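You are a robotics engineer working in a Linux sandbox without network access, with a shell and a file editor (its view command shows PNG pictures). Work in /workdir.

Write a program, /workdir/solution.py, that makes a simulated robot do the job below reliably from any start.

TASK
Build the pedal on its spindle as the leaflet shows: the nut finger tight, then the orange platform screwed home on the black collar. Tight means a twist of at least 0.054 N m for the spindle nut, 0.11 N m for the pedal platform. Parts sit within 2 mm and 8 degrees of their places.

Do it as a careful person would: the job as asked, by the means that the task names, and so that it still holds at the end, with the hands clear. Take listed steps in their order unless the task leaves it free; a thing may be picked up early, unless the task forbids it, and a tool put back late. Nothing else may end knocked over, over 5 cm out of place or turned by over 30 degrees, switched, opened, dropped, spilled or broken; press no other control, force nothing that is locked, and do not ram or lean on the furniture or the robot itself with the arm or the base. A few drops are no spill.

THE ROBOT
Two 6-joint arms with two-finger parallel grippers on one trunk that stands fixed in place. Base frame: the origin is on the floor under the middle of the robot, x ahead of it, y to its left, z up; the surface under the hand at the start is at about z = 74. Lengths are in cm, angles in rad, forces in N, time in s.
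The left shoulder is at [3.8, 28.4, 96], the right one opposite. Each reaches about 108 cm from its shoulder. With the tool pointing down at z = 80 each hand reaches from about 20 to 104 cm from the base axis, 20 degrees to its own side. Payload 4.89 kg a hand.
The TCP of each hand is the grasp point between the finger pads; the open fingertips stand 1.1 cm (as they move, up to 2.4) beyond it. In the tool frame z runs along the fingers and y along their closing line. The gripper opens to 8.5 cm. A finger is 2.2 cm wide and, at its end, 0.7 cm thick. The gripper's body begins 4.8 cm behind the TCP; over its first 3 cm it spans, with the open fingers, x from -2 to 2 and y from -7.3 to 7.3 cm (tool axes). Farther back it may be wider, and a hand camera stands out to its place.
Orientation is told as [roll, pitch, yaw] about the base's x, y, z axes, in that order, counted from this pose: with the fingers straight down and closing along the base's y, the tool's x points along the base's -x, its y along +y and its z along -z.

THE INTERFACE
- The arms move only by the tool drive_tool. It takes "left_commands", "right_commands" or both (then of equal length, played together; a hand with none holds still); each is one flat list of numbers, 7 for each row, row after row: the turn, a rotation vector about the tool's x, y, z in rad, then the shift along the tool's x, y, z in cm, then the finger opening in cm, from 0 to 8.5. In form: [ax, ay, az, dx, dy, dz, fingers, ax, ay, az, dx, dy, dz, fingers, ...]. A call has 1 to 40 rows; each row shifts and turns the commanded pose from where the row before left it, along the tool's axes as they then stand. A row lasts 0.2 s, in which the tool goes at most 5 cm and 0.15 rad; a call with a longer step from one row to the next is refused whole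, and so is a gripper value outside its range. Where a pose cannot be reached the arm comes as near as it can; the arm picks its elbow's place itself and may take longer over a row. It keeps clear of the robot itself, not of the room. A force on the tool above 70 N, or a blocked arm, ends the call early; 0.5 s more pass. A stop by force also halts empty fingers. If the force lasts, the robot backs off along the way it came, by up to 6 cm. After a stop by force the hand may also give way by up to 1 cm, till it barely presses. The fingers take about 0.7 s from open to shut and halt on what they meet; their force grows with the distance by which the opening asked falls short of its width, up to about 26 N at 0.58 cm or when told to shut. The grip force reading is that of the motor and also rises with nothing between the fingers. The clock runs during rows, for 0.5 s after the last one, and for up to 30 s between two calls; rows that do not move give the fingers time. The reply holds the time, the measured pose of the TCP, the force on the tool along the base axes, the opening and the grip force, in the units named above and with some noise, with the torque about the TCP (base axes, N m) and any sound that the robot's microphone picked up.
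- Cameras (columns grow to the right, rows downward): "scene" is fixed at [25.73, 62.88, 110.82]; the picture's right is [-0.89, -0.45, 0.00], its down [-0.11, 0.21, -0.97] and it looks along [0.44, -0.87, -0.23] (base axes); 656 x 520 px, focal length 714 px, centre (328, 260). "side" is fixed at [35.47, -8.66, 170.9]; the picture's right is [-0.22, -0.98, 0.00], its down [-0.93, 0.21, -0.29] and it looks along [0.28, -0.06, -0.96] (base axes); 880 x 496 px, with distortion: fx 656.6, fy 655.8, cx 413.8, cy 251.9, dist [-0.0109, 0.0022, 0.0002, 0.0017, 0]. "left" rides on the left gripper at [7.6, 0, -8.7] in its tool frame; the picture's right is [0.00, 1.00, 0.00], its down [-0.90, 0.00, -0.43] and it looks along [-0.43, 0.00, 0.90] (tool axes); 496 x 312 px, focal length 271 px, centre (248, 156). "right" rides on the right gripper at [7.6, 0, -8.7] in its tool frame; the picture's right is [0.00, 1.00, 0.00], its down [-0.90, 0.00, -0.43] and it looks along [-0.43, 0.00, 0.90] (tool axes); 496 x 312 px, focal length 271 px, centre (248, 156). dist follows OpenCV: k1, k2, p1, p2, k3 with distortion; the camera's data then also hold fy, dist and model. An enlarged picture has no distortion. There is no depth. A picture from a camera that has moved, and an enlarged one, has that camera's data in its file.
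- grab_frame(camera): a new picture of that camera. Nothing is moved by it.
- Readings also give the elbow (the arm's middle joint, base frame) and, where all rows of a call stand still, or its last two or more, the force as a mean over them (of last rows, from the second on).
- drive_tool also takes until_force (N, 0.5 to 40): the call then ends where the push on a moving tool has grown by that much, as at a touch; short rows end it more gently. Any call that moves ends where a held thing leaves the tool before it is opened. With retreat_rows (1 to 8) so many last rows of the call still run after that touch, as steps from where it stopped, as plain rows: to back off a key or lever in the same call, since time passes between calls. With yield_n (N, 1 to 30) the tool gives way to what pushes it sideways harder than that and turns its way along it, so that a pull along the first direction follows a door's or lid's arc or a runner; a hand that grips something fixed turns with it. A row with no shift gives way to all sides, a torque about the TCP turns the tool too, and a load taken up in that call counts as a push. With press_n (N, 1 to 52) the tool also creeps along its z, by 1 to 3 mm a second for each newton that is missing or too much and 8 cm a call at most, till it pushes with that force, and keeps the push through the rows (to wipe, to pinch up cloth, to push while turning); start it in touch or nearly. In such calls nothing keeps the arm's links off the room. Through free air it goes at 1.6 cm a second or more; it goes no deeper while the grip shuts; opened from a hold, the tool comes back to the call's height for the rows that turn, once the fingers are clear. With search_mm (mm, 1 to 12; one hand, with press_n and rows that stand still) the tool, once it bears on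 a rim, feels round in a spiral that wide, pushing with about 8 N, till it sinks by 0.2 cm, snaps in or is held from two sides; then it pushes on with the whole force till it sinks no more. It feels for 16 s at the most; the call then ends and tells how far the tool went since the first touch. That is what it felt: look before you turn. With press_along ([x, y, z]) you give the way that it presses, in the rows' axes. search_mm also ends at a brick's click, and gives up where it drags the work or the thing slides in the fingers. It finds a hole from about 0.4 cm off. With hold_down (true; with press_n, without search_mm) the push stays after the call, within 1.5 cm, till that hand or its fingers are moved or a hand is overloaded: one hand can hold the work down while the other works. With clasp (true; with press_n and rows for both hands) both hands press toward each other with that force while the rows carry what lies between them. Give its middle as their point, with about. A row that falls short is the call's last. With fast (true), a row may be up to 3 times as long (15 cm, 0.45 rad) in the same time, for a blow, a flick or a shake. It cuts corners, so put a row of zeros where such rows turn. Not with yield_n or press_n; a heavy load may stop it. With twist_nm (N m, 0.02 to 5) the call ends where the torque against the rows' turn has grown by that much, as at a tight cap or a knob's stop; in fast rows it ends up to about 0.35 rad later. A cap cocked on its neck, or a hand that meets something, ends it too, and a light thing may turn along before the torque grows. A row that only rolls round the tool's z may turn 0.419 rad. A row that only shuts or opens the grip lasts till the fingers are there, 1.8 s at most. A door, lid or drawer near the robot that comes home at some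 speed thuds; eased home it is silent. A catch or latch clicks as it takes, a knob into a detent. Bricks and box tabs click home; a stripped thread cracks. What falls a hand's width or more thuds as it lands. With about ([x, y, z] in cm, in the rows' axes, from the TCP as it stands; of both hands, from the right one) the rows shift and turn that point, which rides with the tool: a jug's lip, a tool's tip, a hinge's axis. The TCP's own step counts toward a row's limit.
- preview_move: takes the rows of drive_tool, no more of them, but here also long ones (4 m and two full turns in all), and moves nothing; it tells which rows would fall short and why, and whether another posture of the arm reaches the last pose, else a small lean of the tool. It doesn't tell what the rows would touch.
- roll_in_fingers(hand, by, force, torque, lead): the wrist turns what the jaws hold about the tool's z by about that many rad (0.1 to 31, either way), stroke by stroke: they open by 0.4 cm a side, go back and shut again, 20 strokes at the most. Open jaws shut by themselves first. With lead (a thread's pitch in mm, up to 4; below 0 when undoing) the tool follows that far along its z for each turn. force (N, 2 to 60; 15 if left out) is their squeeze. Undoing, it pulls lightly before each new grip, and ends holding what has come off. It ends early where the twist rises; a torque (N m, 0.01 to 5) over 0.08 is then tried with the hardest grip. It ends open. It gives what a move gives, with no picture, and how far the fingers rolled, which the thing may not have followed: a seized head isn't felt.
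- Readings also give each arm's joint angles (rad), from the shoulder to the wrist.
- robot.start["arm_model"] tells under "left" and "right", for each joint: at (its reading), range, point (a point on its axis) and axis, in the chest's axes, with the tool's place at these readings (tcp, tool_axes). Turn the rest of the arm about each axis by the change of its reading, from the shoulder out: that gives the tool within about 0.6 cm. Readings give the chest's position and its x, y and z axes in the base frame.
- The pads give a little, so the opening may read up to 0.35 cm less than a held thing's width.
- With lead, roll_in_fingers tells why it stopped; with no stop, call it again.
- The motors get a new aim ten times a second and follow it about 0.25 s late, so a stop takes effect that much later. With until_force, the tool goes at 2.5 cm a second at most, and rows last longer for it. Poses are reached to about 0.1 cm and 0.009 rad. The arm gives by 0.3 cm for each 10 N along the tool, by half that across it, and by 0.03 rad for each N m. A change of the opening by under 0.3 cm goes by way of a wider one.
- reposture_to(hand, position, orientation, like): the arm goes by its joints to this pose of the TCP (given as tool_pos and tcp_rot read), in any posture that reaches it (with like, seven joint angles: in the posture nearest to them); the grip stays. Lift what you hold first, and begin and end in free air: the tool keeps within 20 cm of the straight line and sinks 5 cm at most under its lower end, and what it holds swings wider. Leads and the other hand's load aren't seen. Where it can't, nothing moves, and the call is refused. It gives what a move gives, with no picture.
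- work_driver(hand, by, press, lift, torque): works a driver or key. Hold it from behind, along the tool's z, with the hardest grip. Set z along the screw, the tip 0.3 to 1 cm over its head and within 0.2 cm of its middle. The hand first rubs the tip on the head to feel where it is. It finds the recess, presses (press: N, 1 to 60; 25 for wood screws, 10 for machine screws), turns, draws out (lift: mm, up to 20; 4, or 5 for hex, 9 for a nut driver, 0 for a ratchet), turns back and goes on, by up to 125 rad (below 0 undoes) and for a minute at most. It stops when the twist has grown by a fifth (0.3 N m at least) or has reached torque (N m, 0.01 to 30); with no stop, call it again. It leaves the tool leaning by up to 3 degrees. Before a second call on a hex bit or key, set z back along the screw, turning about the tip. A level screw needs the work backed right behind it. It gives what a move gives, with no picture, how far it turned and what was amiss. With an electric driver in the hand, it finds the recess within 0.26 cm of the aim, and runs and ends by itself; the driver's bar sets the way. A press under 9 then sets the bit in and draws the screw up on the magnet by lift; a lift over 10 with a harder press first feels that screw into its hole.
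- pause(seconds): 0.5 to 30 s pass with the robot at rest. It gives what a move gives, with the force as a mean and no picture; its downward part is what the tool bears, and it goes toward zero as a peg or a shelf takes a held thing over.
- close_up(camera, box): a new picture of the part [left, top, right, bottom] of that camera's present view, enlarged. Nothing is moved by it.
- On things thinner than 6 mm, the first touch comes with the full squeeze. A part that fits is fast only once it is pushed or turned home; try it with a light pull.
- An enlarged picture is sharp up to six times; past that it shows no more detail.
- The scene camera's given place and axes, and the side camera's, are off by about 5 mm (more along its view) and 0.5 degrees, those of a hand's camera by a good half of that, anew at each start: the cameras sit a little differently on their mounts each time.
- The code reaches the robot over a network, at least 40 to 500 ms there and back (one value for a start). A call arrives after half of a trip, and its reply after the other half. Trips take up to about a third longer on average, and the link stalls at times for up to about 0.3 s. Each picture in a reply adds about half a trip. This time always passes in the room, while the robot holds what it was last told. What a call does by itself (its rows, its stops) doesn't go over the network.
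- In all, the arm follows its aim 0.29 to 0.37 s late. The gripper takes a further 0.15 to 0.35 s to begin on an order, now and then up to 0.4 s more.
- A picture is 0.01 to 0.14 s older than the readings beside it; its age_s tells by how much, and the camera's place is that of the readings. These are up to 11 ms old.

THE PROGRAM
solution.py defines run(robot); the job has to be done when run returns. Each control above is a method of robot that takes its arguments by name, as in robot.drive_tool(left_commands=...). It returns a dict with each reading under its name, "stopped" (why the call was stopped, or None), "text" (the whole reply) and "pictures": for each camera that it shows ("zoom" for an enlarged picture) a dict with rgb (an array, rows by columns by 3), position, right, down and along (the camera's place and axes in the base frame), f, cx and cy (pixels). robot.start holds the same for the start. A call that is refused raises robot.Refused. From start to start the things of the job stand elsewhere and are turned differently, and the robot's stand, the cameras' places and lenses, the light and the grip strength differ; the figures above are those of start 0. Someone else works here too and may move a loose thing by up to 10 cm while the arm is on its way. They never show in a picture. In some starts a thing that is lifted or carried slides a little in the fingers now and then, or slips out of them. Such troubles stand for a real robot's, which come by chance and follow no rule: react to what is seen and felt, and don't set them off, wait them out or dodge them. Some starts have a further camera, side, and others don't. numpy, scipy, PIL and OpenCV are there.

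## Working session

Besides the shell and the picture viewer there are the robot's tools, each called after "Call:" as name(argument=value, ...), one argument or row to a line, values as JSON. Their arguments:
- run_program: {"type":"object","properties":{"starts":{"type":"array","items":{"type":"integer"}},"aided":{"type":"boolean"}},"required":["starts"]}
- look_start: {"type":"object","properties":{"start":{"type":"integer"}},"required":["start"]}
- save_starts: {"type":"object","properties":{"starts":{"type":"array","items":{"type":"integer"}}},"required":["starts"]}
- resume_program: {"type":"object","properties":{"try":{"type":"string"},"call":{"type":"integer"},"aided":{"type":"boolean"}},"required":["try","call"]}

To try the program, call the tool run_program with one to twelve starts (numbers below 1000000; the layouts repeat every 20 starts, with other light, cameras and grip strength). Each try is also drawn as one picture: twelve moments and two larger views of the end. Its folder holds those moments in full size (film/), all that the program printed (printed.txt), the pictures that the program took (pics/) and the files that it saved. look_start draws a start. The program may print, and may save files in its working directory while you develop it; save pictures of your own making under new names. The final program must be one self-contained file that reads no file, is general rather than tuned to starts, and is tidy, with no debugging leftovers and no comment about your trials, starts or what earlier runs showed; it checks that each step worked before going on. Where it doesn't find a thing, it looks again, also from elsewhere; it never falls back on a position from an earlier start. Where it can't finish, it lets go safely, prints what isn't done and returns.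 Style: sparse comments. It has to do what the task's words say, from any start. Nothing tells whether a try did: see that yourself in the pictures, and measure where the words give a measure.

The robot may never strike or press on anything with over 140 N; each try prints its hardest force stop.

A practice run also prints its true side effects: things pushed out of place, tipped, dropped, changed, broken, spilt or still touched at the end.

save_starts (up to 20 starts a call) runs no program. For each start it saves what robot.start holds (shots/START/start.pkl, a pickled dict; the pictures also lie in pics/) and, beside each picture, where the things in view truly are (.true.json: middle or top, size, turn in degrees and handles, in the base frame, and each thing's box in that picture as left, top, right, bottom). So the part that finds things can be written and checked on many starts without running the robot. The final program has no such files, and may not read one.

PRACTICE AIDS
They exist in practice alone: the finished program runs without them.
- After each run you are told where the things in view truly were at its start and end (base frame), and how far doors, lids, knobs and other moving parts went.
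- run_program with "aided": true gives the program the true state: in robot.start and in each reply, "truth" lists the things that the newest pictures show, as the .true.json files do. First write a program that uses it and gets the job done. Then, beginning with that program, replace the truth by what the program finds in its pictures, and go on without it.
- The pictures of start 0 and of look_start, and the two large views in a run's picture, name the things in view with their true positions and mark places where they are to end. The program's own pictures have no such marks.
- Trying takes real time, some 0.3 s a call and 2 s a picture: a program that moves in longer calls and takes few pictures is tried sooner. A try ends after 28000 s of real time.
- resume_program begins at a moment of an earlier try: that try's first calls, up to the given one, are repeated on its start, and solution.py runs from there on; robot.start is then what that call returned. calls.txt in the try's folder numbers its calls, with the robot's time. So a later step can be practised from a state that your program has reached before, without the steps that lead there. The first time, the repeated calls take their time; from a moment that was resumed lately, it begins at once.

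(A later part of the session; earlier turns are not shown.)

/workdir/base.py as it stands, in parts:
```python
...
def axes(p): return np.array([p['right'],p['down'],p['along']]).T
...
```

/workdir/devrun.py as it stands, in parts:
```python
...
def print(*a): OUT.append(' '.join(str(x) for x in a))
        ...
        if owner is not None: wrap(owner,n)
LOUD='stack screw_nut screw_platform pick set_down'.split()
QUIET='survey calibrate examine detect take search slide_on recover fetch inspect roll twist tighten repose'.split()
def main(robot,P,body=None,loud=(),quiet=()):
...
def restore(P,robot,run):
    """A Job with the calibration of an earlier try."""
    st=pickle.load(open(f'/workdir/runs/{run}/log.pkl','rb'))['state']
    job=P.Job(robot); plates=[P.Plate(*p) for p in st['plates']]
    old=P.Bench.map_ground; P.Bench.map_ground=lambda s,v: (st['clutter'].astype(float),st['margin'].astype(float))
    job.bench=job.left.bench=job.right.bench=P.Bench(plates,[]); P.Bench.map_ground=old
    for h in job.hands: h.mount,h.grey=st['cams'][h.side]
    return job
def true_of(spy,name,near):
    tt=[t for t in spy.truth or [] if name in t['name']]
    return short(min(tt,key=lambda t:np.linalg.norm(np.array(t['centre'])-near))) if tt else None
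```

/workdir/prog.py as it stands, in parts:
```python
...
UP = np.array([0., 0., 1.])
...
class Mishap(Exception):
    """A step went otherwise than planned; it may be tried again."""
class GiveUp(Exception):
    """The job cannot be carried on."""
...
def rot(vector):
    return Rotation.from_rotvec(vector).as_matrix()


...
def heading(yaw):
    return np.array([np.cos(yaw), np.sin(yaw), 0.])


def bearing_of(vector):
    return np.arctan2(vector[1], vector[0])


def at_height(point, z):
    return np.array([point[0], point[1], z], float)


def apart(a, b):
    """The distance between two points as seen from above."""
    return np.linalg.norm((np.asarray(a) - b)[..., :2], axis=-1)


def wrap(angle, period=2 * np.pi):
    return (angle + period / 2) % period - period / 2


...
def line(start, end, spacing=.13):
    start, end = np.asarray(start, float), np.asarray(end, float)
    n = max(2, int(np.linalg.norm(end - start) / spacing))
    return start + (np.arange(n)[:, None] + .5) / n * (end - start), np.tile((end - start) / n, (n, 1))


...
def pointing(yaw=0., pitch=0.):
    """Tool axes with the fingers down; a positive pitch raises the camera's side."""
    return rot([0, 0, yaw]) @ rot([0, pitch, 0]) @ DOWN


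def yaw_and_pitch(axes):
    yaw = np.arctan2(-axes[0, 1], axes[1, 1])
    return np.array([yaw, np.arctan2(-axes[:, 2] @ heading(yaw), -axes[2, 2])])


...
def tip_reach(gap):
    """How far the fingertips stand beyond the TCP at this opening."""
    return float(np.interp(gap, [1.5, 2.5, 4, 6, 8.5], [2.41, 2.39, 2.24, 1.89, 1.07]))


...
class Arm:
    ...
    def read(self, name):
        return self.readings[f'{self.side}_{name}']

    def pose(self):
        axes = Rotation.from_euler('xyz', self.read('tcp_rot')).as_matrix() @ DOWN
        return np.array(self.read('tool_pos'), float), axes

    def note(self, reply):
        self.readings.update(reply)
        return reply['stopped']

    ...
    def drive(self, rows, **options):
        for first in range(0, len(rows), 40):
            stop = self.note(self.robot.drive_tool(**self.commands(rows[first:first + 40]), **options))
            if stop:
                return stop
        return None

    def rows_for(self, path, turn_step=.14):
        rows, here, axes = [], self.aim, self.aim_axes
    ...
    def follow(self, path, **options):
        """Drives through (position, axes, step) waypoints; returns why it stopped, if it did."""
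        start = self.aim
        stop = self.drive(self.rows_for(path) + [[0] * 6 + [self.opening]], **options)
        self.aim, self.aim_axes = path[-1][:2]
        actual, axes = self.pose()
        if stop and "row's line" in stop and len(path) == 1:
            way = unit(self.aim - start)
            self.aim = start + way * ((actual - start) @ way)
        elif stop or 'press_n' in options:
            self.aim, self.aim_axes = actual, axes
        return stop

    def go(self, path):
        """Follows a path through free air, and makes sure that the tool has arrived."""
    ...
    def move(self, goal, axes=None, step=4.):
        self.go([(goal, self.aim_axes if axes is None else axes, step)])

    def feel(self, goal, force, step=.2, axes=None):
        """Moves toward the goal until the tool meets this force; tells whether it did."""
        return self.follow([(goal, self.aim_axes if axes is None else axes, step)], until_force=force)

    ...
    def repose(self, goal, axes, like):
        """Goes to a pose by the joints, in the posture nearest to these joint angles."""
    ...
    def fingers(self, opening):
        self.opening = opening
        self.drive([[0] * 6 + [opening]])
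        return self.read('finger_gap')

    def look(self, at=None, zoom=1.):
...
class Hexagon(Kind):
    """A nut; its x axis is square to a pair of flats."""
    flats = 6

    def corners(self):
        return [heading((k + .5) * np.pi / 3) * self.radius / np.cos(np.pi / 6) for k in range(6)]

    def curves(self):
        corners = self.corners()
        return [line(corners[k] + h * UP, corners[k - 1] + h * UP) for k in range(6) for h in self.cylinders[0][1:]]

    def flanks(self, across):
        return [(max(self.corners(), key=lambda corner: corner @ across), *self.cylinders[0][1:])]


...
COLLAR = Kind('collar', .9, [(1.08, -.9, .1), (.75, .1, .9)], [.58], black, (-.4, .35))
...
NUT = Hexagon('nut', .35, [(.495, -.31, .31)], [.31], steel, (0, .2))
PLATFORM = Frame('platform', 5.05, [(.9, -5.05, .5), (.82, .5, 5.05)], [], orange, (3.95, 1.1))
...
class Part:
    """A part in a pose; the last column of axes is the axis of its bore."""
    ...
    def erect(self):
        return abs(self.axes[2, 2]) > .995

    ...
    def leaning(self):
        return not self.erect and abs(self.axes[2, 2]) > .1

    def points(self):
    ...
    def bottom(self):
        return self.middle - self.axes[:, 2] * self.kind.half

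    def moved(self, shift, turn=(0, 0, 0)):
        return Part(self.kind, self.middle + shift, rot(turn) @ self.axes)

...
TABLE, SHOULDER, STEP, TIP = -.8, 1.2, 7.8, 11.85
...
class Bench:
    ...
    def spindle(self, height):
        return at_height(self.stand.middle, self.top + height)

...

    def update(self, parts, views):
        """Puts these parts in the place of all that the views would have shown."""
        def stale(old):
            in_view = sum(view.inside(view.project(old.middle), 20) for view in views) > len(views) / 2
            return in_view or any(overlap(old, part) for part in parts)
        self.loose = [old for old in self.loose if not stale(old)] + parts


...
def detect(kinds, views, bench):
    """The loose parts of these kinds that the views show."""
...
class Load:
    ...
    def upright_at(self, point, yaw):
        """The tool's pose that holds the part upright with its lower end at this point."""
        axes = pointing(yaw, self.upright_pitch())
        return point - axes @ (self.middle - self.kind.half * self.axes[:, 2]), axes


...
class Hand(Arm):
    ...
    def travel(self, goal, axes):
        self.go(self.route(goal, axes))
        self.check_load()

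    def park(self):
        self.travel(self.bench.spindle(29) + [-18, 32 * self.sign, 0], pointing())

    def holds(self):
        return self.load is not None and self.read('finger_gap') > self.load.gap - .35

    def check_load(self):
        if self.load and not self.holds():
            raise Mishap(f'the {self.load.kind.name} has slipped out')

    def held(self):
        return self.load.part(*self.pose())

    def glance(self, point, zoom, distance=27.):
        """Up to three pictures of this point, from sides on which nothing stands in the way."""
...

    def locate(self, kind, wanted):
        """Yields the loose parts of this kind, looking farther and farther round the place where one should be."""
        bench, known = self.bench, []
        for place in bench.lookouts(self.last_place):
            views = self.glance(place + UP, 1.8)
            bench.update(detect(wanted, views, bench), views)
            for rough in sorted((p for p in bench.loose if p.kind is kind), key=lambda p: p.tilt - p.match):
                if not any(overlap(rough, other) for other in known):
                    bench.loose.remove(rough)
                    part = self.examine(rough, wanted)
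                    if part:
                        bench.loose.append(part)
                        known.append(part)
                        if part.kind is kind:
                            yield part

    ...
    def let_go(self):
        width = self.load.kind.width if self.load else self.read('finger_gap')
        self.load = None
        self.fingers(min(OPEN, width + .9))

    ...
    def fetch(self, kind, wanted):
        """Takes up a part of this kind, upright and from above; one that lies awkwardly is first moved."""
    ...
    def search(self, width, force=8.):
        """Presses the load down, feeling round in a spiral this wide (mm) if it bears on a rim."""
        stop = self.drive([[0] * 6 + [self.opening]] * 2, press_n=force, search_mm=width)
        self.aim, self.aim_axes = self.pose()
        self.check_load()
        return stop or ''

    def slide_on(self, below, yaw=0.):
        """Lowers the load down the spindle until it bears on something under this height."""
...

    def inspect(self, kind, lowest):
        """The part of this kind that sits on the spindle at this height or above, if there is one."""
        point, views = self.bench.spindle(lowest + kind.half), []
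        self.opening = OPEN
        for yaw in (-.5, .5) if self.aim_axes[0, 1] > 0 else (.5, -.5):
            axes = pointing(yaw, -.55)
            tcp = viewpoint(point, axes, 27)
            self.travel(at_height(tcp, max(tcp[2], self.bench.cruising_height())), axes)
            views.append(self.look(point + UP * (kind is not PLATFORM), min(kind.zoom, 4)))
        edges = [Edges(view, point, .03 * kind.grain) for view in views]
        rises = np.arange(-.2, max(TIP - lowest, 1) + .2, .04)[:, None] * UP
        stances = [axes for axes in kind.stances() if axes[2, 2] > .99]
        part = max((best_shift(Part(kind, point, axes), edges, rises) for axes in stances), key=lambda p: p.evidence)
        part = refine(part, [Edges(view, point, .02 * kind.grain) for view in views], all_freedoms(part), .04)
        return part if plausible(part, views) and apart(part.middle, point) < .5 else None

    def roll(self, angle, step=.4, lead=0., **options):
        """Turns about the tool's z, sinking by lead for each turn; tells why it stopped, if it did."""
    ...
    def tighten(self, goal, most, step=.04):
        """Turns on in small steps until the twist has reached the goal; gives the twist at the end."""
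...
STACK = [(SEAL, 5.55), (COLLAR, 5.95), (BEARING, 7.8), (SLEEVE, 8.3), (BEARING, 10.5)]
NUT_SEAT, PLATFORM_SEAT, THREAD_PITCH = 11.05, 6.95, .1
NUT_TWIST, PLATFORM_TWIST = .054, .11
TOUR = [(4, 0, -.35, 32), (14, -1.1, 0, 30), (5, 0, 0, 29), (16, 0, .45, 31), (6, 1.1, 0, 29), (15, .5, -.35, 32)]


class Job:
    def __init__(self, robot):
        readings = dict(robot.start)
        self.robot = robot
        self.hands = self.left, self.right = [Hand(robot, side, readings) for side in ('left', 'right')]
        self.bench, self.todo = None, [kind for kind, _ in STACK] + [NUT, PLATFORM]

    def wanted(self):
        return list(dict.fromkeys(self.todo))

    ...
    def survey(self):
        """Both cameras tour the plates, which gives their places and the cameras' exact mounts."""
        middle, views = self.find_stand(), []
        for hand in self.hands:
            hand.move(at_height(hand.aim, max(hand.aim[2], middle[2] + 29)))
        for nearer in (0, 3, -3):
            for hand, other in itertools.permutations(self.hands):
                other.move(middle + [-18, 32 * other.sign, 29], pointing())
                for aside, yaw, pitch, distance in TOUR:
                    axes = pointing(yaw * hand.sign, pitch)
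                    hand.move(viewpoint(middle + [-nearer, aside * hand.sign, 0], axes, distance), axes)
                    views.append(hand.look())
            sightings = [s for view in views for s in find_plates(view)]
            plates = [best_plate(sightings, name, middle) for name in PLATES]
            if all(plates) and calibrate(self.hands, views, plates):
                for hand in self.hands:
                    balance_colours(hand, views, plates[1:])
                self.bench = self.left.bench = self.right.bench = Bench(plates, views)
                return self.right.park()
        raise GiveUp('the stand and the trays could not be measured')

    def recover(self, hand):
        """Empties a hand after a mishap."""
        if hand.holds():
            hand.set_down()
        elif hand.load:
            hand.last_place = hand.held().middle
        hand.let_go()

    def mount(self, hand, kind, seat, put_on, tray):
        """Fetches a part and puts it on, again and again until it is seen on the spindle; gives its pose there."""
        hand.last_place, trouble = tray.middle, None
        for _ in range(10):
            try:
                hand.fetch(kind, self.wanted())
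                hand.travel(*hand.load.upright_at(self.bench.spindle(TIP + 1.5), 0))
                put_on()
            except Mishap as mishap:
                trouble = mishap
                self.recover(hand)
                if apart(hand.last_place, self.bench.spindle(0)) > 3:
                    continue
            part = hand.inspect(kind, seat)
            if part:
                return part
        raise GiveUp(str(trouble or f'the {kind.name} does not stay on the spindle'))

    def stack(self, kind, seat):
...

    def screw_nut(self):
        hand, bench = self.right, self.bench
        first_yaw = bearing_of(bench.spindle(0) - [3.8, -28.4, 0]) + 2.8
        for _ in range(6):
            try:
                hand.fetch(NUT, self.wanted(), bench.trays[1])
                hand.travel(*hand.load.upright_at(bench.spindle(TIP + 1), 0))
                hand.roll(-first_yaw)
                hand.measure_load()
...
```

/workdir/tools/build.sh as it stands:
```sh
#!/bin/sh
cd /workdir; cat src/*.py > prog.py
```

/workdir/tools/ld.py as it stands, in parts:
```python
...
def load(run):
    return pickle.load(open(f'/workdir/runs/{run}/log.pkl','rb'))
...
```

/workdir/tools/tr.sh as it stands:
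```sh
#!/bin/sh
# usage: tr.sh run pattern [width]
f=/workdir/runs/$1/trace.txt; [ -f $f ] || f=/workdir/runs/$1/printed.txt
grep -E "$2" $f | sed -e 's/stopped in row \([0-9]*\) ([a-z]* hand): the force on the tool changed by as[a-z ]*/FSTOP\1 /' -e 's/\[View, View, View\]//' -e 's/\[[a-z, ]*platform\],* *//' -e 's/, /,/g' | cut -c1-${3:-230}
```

View /workdir/view/a.png

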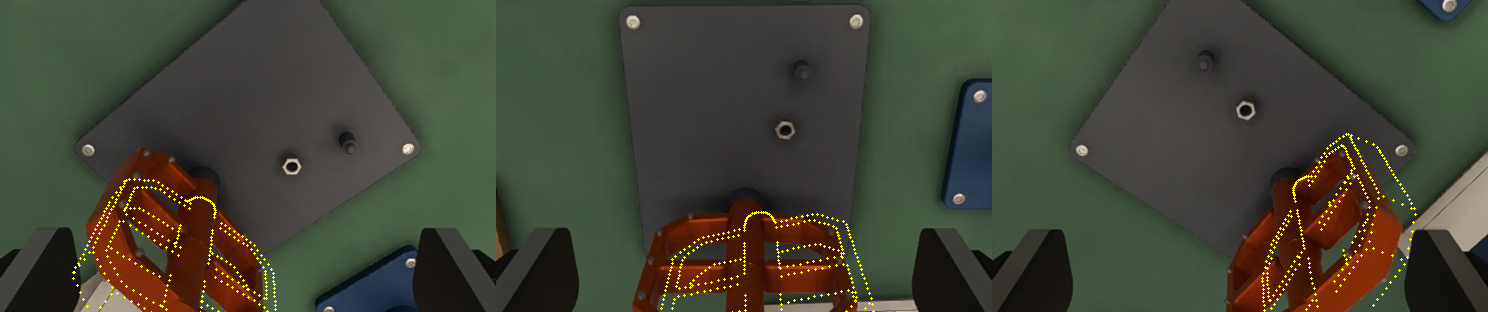

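```bash
cd /workdir; python - <<'E'
def sub(f,*pairs):
    s=open(f).read()
    for a,b in pairs:
        assert a in s,(f,a); s=s.replace(a,b)
    open(f,'w').write(s)
sub('src/40_parts.py',("abs(self.axes[2, 2]) > .995","abs(self.axes[2, 2]) > .985"),("abs(self.axes[2, 2]) > .1\n","abs(self.axes[2, 2]) > .15\n"),
 ('''    """A nut; its x axis is square to a pair of flats."""''','''    """A nut; its x axis runs through two corners of its outline, and the fingers close along that line."""'''),
 ("heading((k + .5) * np.pi / 3)","heading(k * np.pi / 3)"))
sub('src/50_bench.py',('''    def update(self, parts, views):
        """Puts these parts in the place of all that the views would have shown."""''','''    def update(self, kinds, views):
        """Looks for parts of these kinds in the views, and forgets those that the views should have shown."""
        parts = detect(kinds, views, self)
'''),("            return in_view or any(","            return old.kind in kinds and in_view or any("))
sub('src/70_hand.py',("            views = self.glance(place + UP, 1.8)\n            bench.update(detect(wanted, views, bench), views)","            bench.update(wanted, self.glance(place + kind.half * UP, max(1., .3 * kind.zoom)))"),
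 ("    def locate(self, kind, wanted):","    def locate(self, kind, wanted):"))
sub('src/80_job.py',('''    def wanted(self):
        return list(dict.fromkeys(self.todo))''','''    def wanted(self, kind):
        """The kinds of part to look out for along with this one."""
        return [other for other in dict.fromkeys(self.todo) if (other is PLATFORM) == (kind is PLATFORM)]'''),
 ("hand.fetch(kind, self.wanted())","hand.fetch(kind, self.wanted(kind))"),
 ("                return self.right.park()","                self.right.last_place = self.bench.pegs[-2].place\n                next(self.right.locate(PLATFORM, [PLATFORM]), None)\n                return self.right.park()"))
E
sh tools/build.sh; cat > tools/sub.py <<'E'
def sub(f,*pairs):
    f='/workdir/'+f; s=open(f).read()
    for a,b in pairs:
        assert a in s,(f,a); s=s.replace(a,b)
    open(f,'w').write(s)
def between(f,a,b,new):
    f='/workdir/'+f; s=open(f).read(); i=s.index(a); j=s.index(b,i) if b else len(s)
    open(f,'w').write(s[:i]+new+s[j:])
E
cat > solution.py <<'E'
import sys; sys.path.insert(0,'/workdir')
import prog, devrun
from prog import *
from devrun import print
def body(spy):
    job=devrun.restore(prog,spy,'020_start4'); h=job.right; b=job.bench
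    b.fitted=[Part(k,b.spindle(s+k.half),np.eye(3)) for k,s in STACK]
    h.last_place=b.pegs[-2].place; next(h.locate(PLATFORM,[PLATFORM]))
    h.last_place=b.trays[1].middle
    for i in range(4):
        try: h.fetch(NUT,[NUT]); break
        except Mishap: job.recover(h)
    def tr():
        p=h.pose()[0]-2*UP; h.look(p,4); return devrun.true_of(spy,'nut',p)
    h.travel(*h.load.upright_at(b.spindle(TIP+1.5),0)); print('NUT hover',spy.n)
    for dx,dy in [(0,0),(.08,0),(0,.08),(-.08,0),(0,-.08),(.15,0),(0,.15),(-.15,0),(0,-.15),(.25,0),(0,.25),(0,0)]:
        h.move(*h.load.upright_at(b.spindle(TIP+.2)+[dx,dy,0],0),step=.4)
        s=h.feel(h.aim-.6*UP,2.5,.05)
        print('NUT feel',dx,dy,(h.held().bottom()-b.spindle(0)).round(2),h.read('contact_force'),h.read('finger_gap'),tr(),bool(s))
        h.move(h.aim+.4*UP,step=.2)
    for dx,dy in [(0,0),(.12,0),(0,.15),(-.2,.1),(.1,-.2)]:
        h.move(*h.load.upright_at(b.spindle(TIP+.2)+[dx,dy,0],0),step=.4)
        s=h.feel(h.aim-.6*UP,2.5,.05)
        p0=h.held().bottom()-b.spindle(0); t0=h.readings['clock']
        r=spy.drive_tool(right_commands=[0.]*7*2,press_n=3,search_mm=3); h.note(r); h.aim,h.aim_axes=h.pose()
        print('NUT search',p0.round(2),(h.held().bottom()-b.spindle(0)).round(2),f"{h.readings['clock']-t0:.0f}s",h.read('contact_force'),h.read('finger_gap'),tr(),(r['stopped'] or '')[30:90])
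        s=h.feel(h.aim+.5*UP,4,.1); print('   lift',s)
def run(robot): devrun.main(robot, prog, body)
E
```

```text
(no output)
```

Call:
resume_program(
  try="020_start4",
  call=212,
  aided=true,
)

```text
start 4: the program ran to its end; ended at 719 s after 154 calls; force stops 0; side effects: pd nut is still touched; picture: runs/022_start4/film.png
truly, at the start (base frame, cm): spindle seal middle [58.2, 16.5, 76.2], turned -90.0 degrees; lock collar middle [68.0, 11.5, 76.9], turned -90.0 degrees; pedal bearing middle [59.5, 11.6, 75.0], turned -80.0 degrees; pedal bearing middle [68.0, 16.5, 76.2], turned -90.0 degrees; bearing sleeve middle [63.2, 14.0, 77.1], turned -90.0 degrees; spindle nut middle [62.7, -16.8, 75.1], turned -98.0 degrees; pedal platform middle [67.7, -19.0, 81.0], turned -90.0 degrees; yellow plug middle [52.7, -38.6, 74.6], turned 0.0 degrees; red plug middle [59.1, -38.6, 74.6], turned 0.0 degrees
truly, at the end (base frame, cm): lock collar middle [64.2, -2.0, 81.7], turned -98.0 degrees; pedal bearing middle [64.2, -2.0, 82.9], turned -78.0 degrees; pedal bearing middle [64.2, -2.0, 85.6], turned -93.0 degrees; bearing sleeve middle [64.2, -2.0, 84.3], turned -94.0 degrees; spindle nut middle [64.2, -2.0, 87.1], turned -90.0 degrees; pedal platform middle [67.7, -19.0, 81.0], turned -90.0 degrees; leaflet middle [84.6, 3.3, 87.3], turned -88.0 degrees; red plug middle [59.1, -38.6, 74.6], turned 0.0 degrees; yellow plug middle [52.7, -38.6, 74.6], turned 0.0 degrees
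END clock 719.1 calls 154 pics 37
```

```bash
cd /workdir; tools/tr.sh 022_start4 'NUT|lift F|examine|take|RAISED|set_down\(|Error' 250
```

```text
n18 t454 r.examine(<platform [67.62,-18.96,81.08] tilt0 yaw-0 m0.48 e23.1>,) -> <platform [67.64,-18.96,81.08] tilt0 yaw-0 m0.49 e22.3> | at [65.18,-21.98,96.82] d[0.03,0.07,0.03] F[0.2,0.4,0.7] Tz-0.03 gap8.54/0.2 pic5 TRUE platform [67.7,-19.0,81.0
n36 t479  r.examine(<nut [62.71,-16.78,75.18] tilt0 yaw22 m0.69 e3.8>,[nut]) -> <nut [62.69,-16.78,75.18] tilt0 yaw22 m0.56 e2.8> | at [60.31,-19.95,90.98] d[0.05,-0.03,-0.0] F[-0.5,0.1,1.0] Tz-0.05 gap8.54/0.1 pic11 TRUE nut [62.7,-16.8,75.1] y-98 t
n46 t499   r.take(<nut [62.69,-16.78,75.18] tilt0 yaw22 m0.56 e2.8>,G([62.18,-16.71,77.48] yp(-0.14,-0.26) op1.99)) -> None | at [62.24,-16.7,77.43] d[0.06,0.01,0.07] F[0.5,0.5,-0.4] Tz-0.04 gap0.99/18.8 load[0.14,0.0,2.29] bot[-1.48,-14.78,0.0]
n47 t501  r.set_down(False)
n51 r.fetch(nut,[nut]) RAISED Mishap the nut had to be moved first
n70 t538  r.examine(<nut [50.12,-16.72,74.38] tilt0 yaw29 m0.66 e3.4>,[nut]) -> <nut [50.08,-16.72,74.38] tilt0 yaw29 m0.55 e2.7> | at [47.54,-13.6,90.95] d[-0.07,-0.0,-0.02] F[0.6,-0.2,-0.2] Tz0.02 gap8.47/0.1 pic18 TRUE nut [50.1,-16.7,74.3] y-90 t
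n79 t556   r.take(<nut [50.08,-16.72,74.38] tilt0 yaw29 m0.55 e2.7>,G([50.08,-16.72,76.59] yp(-0.01,0.00) op1.99)) -> None | at [50.04,-16.75,76.47] d[-0.04,-0.03,-0.0] F[1.4,0.3,0.1] Tz-0.01 gap0.98/18.9 load[-0.04,0.0,2.09] bot[-14.1,-14.77,-0.8]
NUT hover 81
NUT feel 0 0 [-0.   -0.02 11.71] [-0.3,0.1,-0.1] 0.98 nut [64.2,-2.0,86.8] y-90 t0 True
NUT feel 0.08 0 [-0.02 -0.02 11.72] [-0.1,1.1,-0.8] 0.98 nut [64.2,-2.0,86.8] y-90 t0 True
NUT feel 0 0.08 [-0.06  0.03 11.85] [0.1,0.1,-0.5] 0.98 nut [64.2,-2.0,87.0] y-90 t0 True
NUT feel -0.08 0 [-0.08 -0.02 11.77] [-0.2,-0.1,1.1] 0.98 nut [64.2,-2.0,86.8] y-90 t0 True
NUT feel 0 -0.08 [-0.02 -0.04 11.8 ] [-0.8,0.4,0.6] 0.98 nut [64.2,-2.0,86.8] y-90 t0 True
NUT feel 0.15 0 [1.200e-01 1.000e-02 1.189e+01] [-0.4,0.6,0.3] 0.98 nut [64.2,-2.0,86.9] y-90 t0 True
NUT feel 0 0.15 [ 0.07  0.19 12.  ] [0.0,-0.8,0.8] 0.98 nut [64.2,-1.8,87.0] y-90 t0 True
NUT feel -0.15 0 [-0.16  0.02 12.01] [-0.3,1.3,1.0] 0.98 nut [64.0,-2.0,87.0] y-90 t0 True
NUT feel 0 -0.15 [ 0.04 -0.03 11.82] [1.1,1.9,-1.3] 0.98 nut [64.2,-2.0,86.8] y-90 t0 True
NUT feel 0.25 0 [ 3.000e-01 -1.000e-02  1.205e+01] [0.0,0.3,0.8] 0.98 nut [64.4,-2.0,87.0] y-90 t0 True
NUT feel 0 0.25 [-1.000e-02  2.900e-01  1.205e+01] [0.5,0.0,0.2] 0.98 nut [64.1,-1.7,87.0] y-90 t0 True
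NUT feel 0 0 [-1.000e-02 -4.000e-02  1.188e+01] [0.0,0.0,0.4] 0.98 nut [64.2,-2.0,86.8] y-90 t0 True
NUT search [ 0.06 -0.03 11.91] [ 0.06 -0.04 11.91] 4s [-0.5,-0.4,1.0] 0.98 nut [64.2,-2.0,86.8] y-90 t0  it sank and bears again,or is held from two sides; the com
NUT search [ 0.09  0.   12.03] [ 0.04 -0.06 11.89] 3s [1.1,0.2,1.0] 0.98 nut [64.2,-2.0,86.8] y-90 t0  it sank and bears again,or is held from two sides; the com
NUT search [ 0.06 -0.02 11.95] [ 0.06 -0.04 11.94] 18s [-0.5,0.7,1.9] 0.98 nut [64.2,-2.0,86.8] y-90 t0 
NUT search [-0.17 -0.02 11.99] [-0.15 -0.05 11.97] 18s [3.1,2.0,1.1] 0.98 nut [64.2,-2.0,86.8] y-90 t0 
NUT search [-0.16 -0.04 11.98] [-0.2  -0.04 11.93] 18s [-1.0,-0.4,4.9] 0.98 nut [64.2,-2.0,86.8] y-90 t0 
```

```bash
cd /workdir; python - <<'E'
import sys; sys.path.insert(0,'tools')
from sub import *
sub('src/10_base.py',('''    def feel(self, goal''','''    def settle(self, goal, axes, within=.045):
        """Comes closer to a pose than one move does; slight leans get the joints off their dead spots."""
        self.move(goal, axes, .5)
        for k in range(8):
            miss = (goal - self.pose()[0]) * [1, 1, 0]
            if np.linalg.norm(miss) < within:
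                return
            self.follow([(self.aim + .5 * miss, rot(.005 * heading(2.4 * k)) @ axes, .5)])

    def feel(self, goal'''))
sub('src/70_hand.py',("        if stop:\n            self.aim, self.aim_axes = self.pose()\n        return stop\n\n    def twist","        if stop or 'press_n' in options:\n            self.aim, self.aim_axes = self.pose()\n        return stop\n\n    def twist"),
('''    def inspect(self''','''    def start_thread(self, yaw, stroke):
        """Sets the nut on the spindle's tip and turns it, until a light pull shows that the thread has caught."""
        for attempt in range(5):
            self.roll(yaw_and_pitch(self.aim_axes)[0] - yaw)
            self.settle(*self.load.upright_at(self.bench.spindle(TIP + .35), yaw))
            self.feel(self.aim - UP, 2.5, .05)
            if attempt:
                self.search(3, 3.)
            self.roll(stroke, .3, press_n=3)
            self.check_load()
            resting = self.aim
            if self.feel(resting + .4 * UP, 3, .06) and self.holds():
                return self.follow([(resting, self.aim_axes, .2)])
            self.check_load()
            self.move(self.aim + .4 * UP, step=.4)
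        raise Mishap('the nut does not catch on the thread')

    def inspect(self'''))
between('src/80_job.py',"    def screw_nut","def run(",'''    def yaw_from_shoulder(self, turn):
        """The right hand's yaw over the spindle when its wrist is turned so far from the middle of its range."""
        return min(bearing_of(self.bench.spindle(0) - RIGHT_SHOULDER) + turn, 3.05)

    def screw_nut(self):
        hand, bench = self.right, self.bench
        yaw, stroke = self.yaw_from_shoulder(2.7), 5 * np.pi / 3

        def put_on():
            hand.start_thread(yaw, stroke)
            hand.last_place = bench.spindle(0)
            hand.let_go()
        nut = self.mount(hand, NUT, NUT_SEAT, put_on, bench.trays[1])
        for _ in range(3):
            twist = self.run_down(nut, yaw, stroke)
            nut = hand.inspect(NUT, NUT_SEAT)
            if not nut:
                nut = self.mount(hand, NUT, NUT_SEAT, put_on, bench.stand)
            elif twist > NUT_TWIST + .02 and nut.bottom()[2] < bench.top + NUT_SEAT + .17:
                return bench.fitted.append(nut)
        raise GiveUp('the nut does not come tight on its seat')

    def run_down(self, nut, yaw, stroke):
        """Turns the nut down stroke by stroke with a light grip, then tightens it; gives the twist reached."""
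        hand, bench = self.right, self.bench
        yaw -= (yaw + np.pi / 2 - bearing_of(nut.axes[:, 0])) % (np.pi / 3)
        stroke -= np.pi / 3 * (yaw - stroke < self.yaw_from_shoulder(-2.9))
        height, twist = nut.bottom()[2] - bench.top, 0.
        hand.opening = 2.
        hand.travel(bench.spindle(TIP + 4), pointing(yaw))
        for _ in range(12):
            hand.roll(yaw_and_pitch(hand.aim_axes)[0] - yaw)
            hand.settle(bench.spindle(max(height, NUT_SEAT) + .17 + tip_reach(1)), pointing(yaw), .08)
            if hand.fingers(NUT.width - .25) < NUT.width - .15:
                break
            if hand.roll(stroke, .3, THREAD_PITCH, twist_nm=.05):
                twist = self.tighten_nut()
                if twist > NUT_TWIST + .02:
                    break
            height -= THREAD_PITCH * stroke / (2 * np.pi)
            hand.fingers(2.)
        hand.fingers(2.)
        return twist

    def tighten_nut(self):
        hand = self.right
        hand.fingers(2.)
        room = yaw_and_pitch(hand.aim_axes)[0] - self.yaw_from_shoulder(-2.9)
        if room < 1.5:
            hand.roll(-2 * np.pi / 3)
        hand.settle(self.bench.spindle(NUT_SEAT + .17 + tip_reach(1)), pointing(yaw_and_pitch(hand.aim_axes)[0]), .08)
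        hand.fingers(0)
        return hand.tighten(NUT_TWIST + .04, 1.4)

    def hold_collar(self):
        """The left hand takes the collar from the side, under the platform's frame; gives the way back."""
        hand, bench = self.left, self.bench
        axes, ahead = pointing(HOLD_YAW + np.pi, 1.45), heading(HOLD_YAW)
        grip = bench.spindle(6.15) - 1.61 * axes[:, 2]
        way = [hand.aim, at_height(grip - 16 * ahead, bench.top + 21), at_height(grip - 10 * ahead, bench.top + 11.2),
               grip - 4 * ahead]
        self.way_back = way[::-1], hand.read('joint angles')
        hand.opening = 5.
        hand.repose(hand.aim, axes, HOLD_POSTURE)
        hand.go([(point, axes, 2.5) for point in way[1:]])
        hand.settle(way[-1], axes)
        hand.feel(hand.aim + 4 * ahead, 6, .4)
        if apart(hand.pose()[0], grip) > .5:
            raise Mishap('something is in the way of the collar')
        hand.fingers(3.1)
        hand.grip(COLLAR.width)

    def release_collar(self):
        hand, (way, posture), self.way_back = self.left, self.way_back, None
        hand.fingers(5.)
        way = [point for point in way if point[2] > hand.aim[2] - .5]
        hand.go([(point, hand.aim_axes, 2.5) for point in way])
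        hand.repose(hand.aim, pointing(), posture)

    def grip_hub(self, platform, turn):
        """The right hand takes the top of the platform's hub, with its wrist turned up to so far."""
        hand, most = self.right, self.yaw_from_shoulder(turn)
        yaw = most - (most + np.pi / 2 - bearing_of(platform.axes[:, 0])) % np.pi
        tcp = at_height(self.bench.spindle(0), platform.middle[2] + PLATFORM.half + .2)
        hand.opening = 3.4
        hand.travel(tcp + 3.4 * UP, pointing(yaw))
        hand.settle(tcp + 2.6 * UP, pointing(yaw), .08)
        hand.feel(hand.aim - 2.6 * UP, 5, .4)
        if hand.pose()[0][2] > tcp[2] + .5:
            raise Mishap('the fingers have come down on the platform')
        hand.fingers(2.6)
        hand.grip(PLATFORM.width)

    def turn_platform(self, platform, angle, **options):
        """Turns the gripped platform; gives its new pose, and why the turn ended early if it did."""
        before = self.right.pose()[1]
        stop = self.right.roll(angle, **options)
        return self.follow_hand(platform, before), stop

    def follow_hand(self, platform, before):
        turned = yaw_and_pitch(self.right.pose()[1])[0] - yaw_and_pitch(before)[0]
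        return platform.moved(np.zeros(3), turned * UP)

    def screw_home(self, platform):
        """Screws the platform onto the held collar by half turns; gives the twist reached."""
        hand, twist = self.right, 0.
        hand.travel(self.bench.spindle(TIP + 14), pointing())
        try:
            self.hold_collar()
            for _ in range(14):
                self.grip_hub(platform, 2.9)
                before = hand.pose()[1]
                if hand.roll(np.pi, .25, THREAD_PITCH, twist_nm=.06):
                    room = yaw_and_pitch(hand.aim_axes)[0] - self.yaw_from_shoulder(-2.9)
                    twist = hand.tighten(PLATFORM_TWIST + .05, min(room, 1.3))
                platform = self.follow_hand(platform, before)
                platform.middle[2] = max(platform.middle[2] - THREAD_PITCH / 2,
                                         self.bench.top + PLATFORM_SEAT + PLATFORM.half)
                hand.fingers(3.4)
                if twist > PLATFORM_TWIST + .015:
                    break
        except Mishap:
            hand.fingers(3.4)
        hand.move(self.bench.spindle(TIP + 14), step=1.5)
        if self.way_back:
            self.release_collar()
        return twist

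    def screw_platform(self):
        hand, bench = self.right, self.bench

        def put_on():
            yaw = self.yaw_from_shoulder(2.2)
            hand.roll(yaw_and_pitch(hand.aim_axes)[0] - yaw, .25)
            hand.slide_on(TIP - 2.3, yaw)
            hand.last_place = bench.spindle(0)
            hand.let_go()
            bench.fitted.append(Part(PLATFORM, bench.spindle(STEP + PLATFORM.half), np.eye(3)))
        platform = self.mount(hand, PLATFORM, PLATFORM_SEAT, put_on, bench.trays[1])
        for _ in range(3):
            twist = self.screw_home(platform)
            platform = hand.inspect(PLATFORM, PLATFORM_SEAT) or platform
            if twist > PLATFORM_TWIST + .015 and platform.bottom()[2] < bench.top + PLATFORM_SEAT + .2:
                return self.align(platform)
        raise GiveUp('the platform does not come tight on the collar')

    def align(self, platform):
        """Spins the finished pedal until its frame lies along the stand, as in the leaflet."""
        hand = self.right
        for _ in range(4):
            error = wrap(bearing_of(platform.axes[:, 0]) - self.bench.stand.yaw, np.pi)
            if abs(error) < .05:
                return
            self.grip_hub(platform, 1.5)
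            hand.roll(wrap(yaw_and_pitch(hand.aim_axes)[0] + np.pi / 2 - self.bench.stand.yaw, np.pi), .15)
            hand.fingers(3.4)
            hand.move(hand.aim + 3.4 * UP, step=1.)
            platform = hand.inspect(PLATFORM, PLATFORM_SEAT) or platform
        raise GiveUp('the platform does not stay in line with the stand')

    def build(self):
        self.survey()
        for kind, seat in STACK:
            self.stack(kind, seat)
            self.todo.remove(kind)
        self.left.park()
        self.screw_nut()
        self.todo.remove(NUT)
        self.screw_platform()
        self.todo.remove(PLATFORM)
        self.right.park()


''')
between('src/80_job.py',"    def turn_platform","    def follow_hand","")
sub('src/80_job.py',("NUT_TWIST, PLATFORM_TWIST = .054, .11\n","NUT_TWIST, PLATFORM_TWIST = .054, .11\nRIGHT_SHOULDER = np.array([3.8, -28.4, 96])\nHOLD_YAW, HOLD_POSTURE = -.5, [.5, .2, 0, 1.7, .3, -1.57, 0]\n"),
("        self.bench, self.todo = None, [kind for kind, _ in STACK] + [NUT, PLATFORM]","        self.bench = self.way_back = None\n        self.todo = [kind for kind, _ in STACK] + [NUT, PLATFORM]"))
sub('devrun.py',("LOUD='stack screw_nut screw_platform pick set_down'","LOUD='stack screw_nut screw_platform pick set_down start_thread screw_home align'"),("inspect roll twist tighten repose'","inspect roll twist tighten repose run_down hold_collar release_collar grip_hub grip'"))
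E
sh tools/build.sh; cat > solution.py <<'E'
import sys; sys.path.insert(0,'/workdir')
import prog, devrun
from prog import *
from devrun import print
def body(spy):
    job=devrun.restore(prog,spy,'020_start4'); h=job.right; b=job.bench
    b.fitted=[Part(k,b.spindle(s+k.half),np.eye(3)) for k,s in STACK]; job.todo=[NUT,PLATFORM]
    h.last_place=b.pegs[-2].place; next(h.locate(PLATFORM,[PLATFORM]))
    job.screw_nut(); job.screw_platform(); h.park()
def run(robot): devrun.main(robot, prog, body)
E
```

```text
(no output)
```

Call:
resume_program(
  try="020_start4",
  call=212,
  aided=true,
)

```text
start 4: the program ran to its end; ended at 1719 s after 807 calls; force stops 0; side effects: none; picture: runs/023_start4/film.png
truly, at the start (base frame, cm): spindle seal middle [58.2, 16.5, 76.2], turned -90.0 degrees; lock collar middle [68.0, 11.5, 76.9], turned -90.0 degrees; pedal bearing middle [59.5, 11.6, 75.0], turned -80.0 degrees; pedal bearing middle [68.0, 16.5, 76.2], turned -90.0 degrees; bearing sleeve middle [63.2, 14.0, 77.1], turned -90.0 degrees; spindle nut middle [62.7, -16.8, 75.1], turned -98.0 degrees; pedal platform middle [67.7, -19.0, 81.0], turned -90.0 degrees; yellow plug middle [52.7, -38.6, 74.6], turned 0.0 degrees; red plug middle [59.1, -38.6, 74.6], turned 0.0 degrees
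truly, at the end (base frame, cm): spindle seal middle [64.2, -2.0, 80.6], turned -148.0 degrees; lock collar middle [64.2, -2.0, 81.7], turned 24.0 degrees; pedal bearing middle [64.2, -2.0, 82.9], turned -67.0 degrees; pedal bearing middle [64.2, -2.0, 85.6], turned -59.0 degrees; bearing sleeve middle [64.2, -2.0, 84.3], turned -67.0 degrees; spindle nut middle [64.2, -2.0, 86.2], turned 85.0 degrees; pedal platform middle [64.2, -2.0, 86.8], turned 92.0 degrees; yellow plug middle [52.7, -38.6, 74.6], turned 0.0 degrees; red plug middle [59.1, -38.6, 74.6], turned 0.0 degrees; white plug middle [55.9, -45.0, 74.6], turned 0.0 degrees; blue plug middle [62.3, -45.0, 74.6], turned 0.0 degrees
END clock 1719.1 calls 807 pics 35
```

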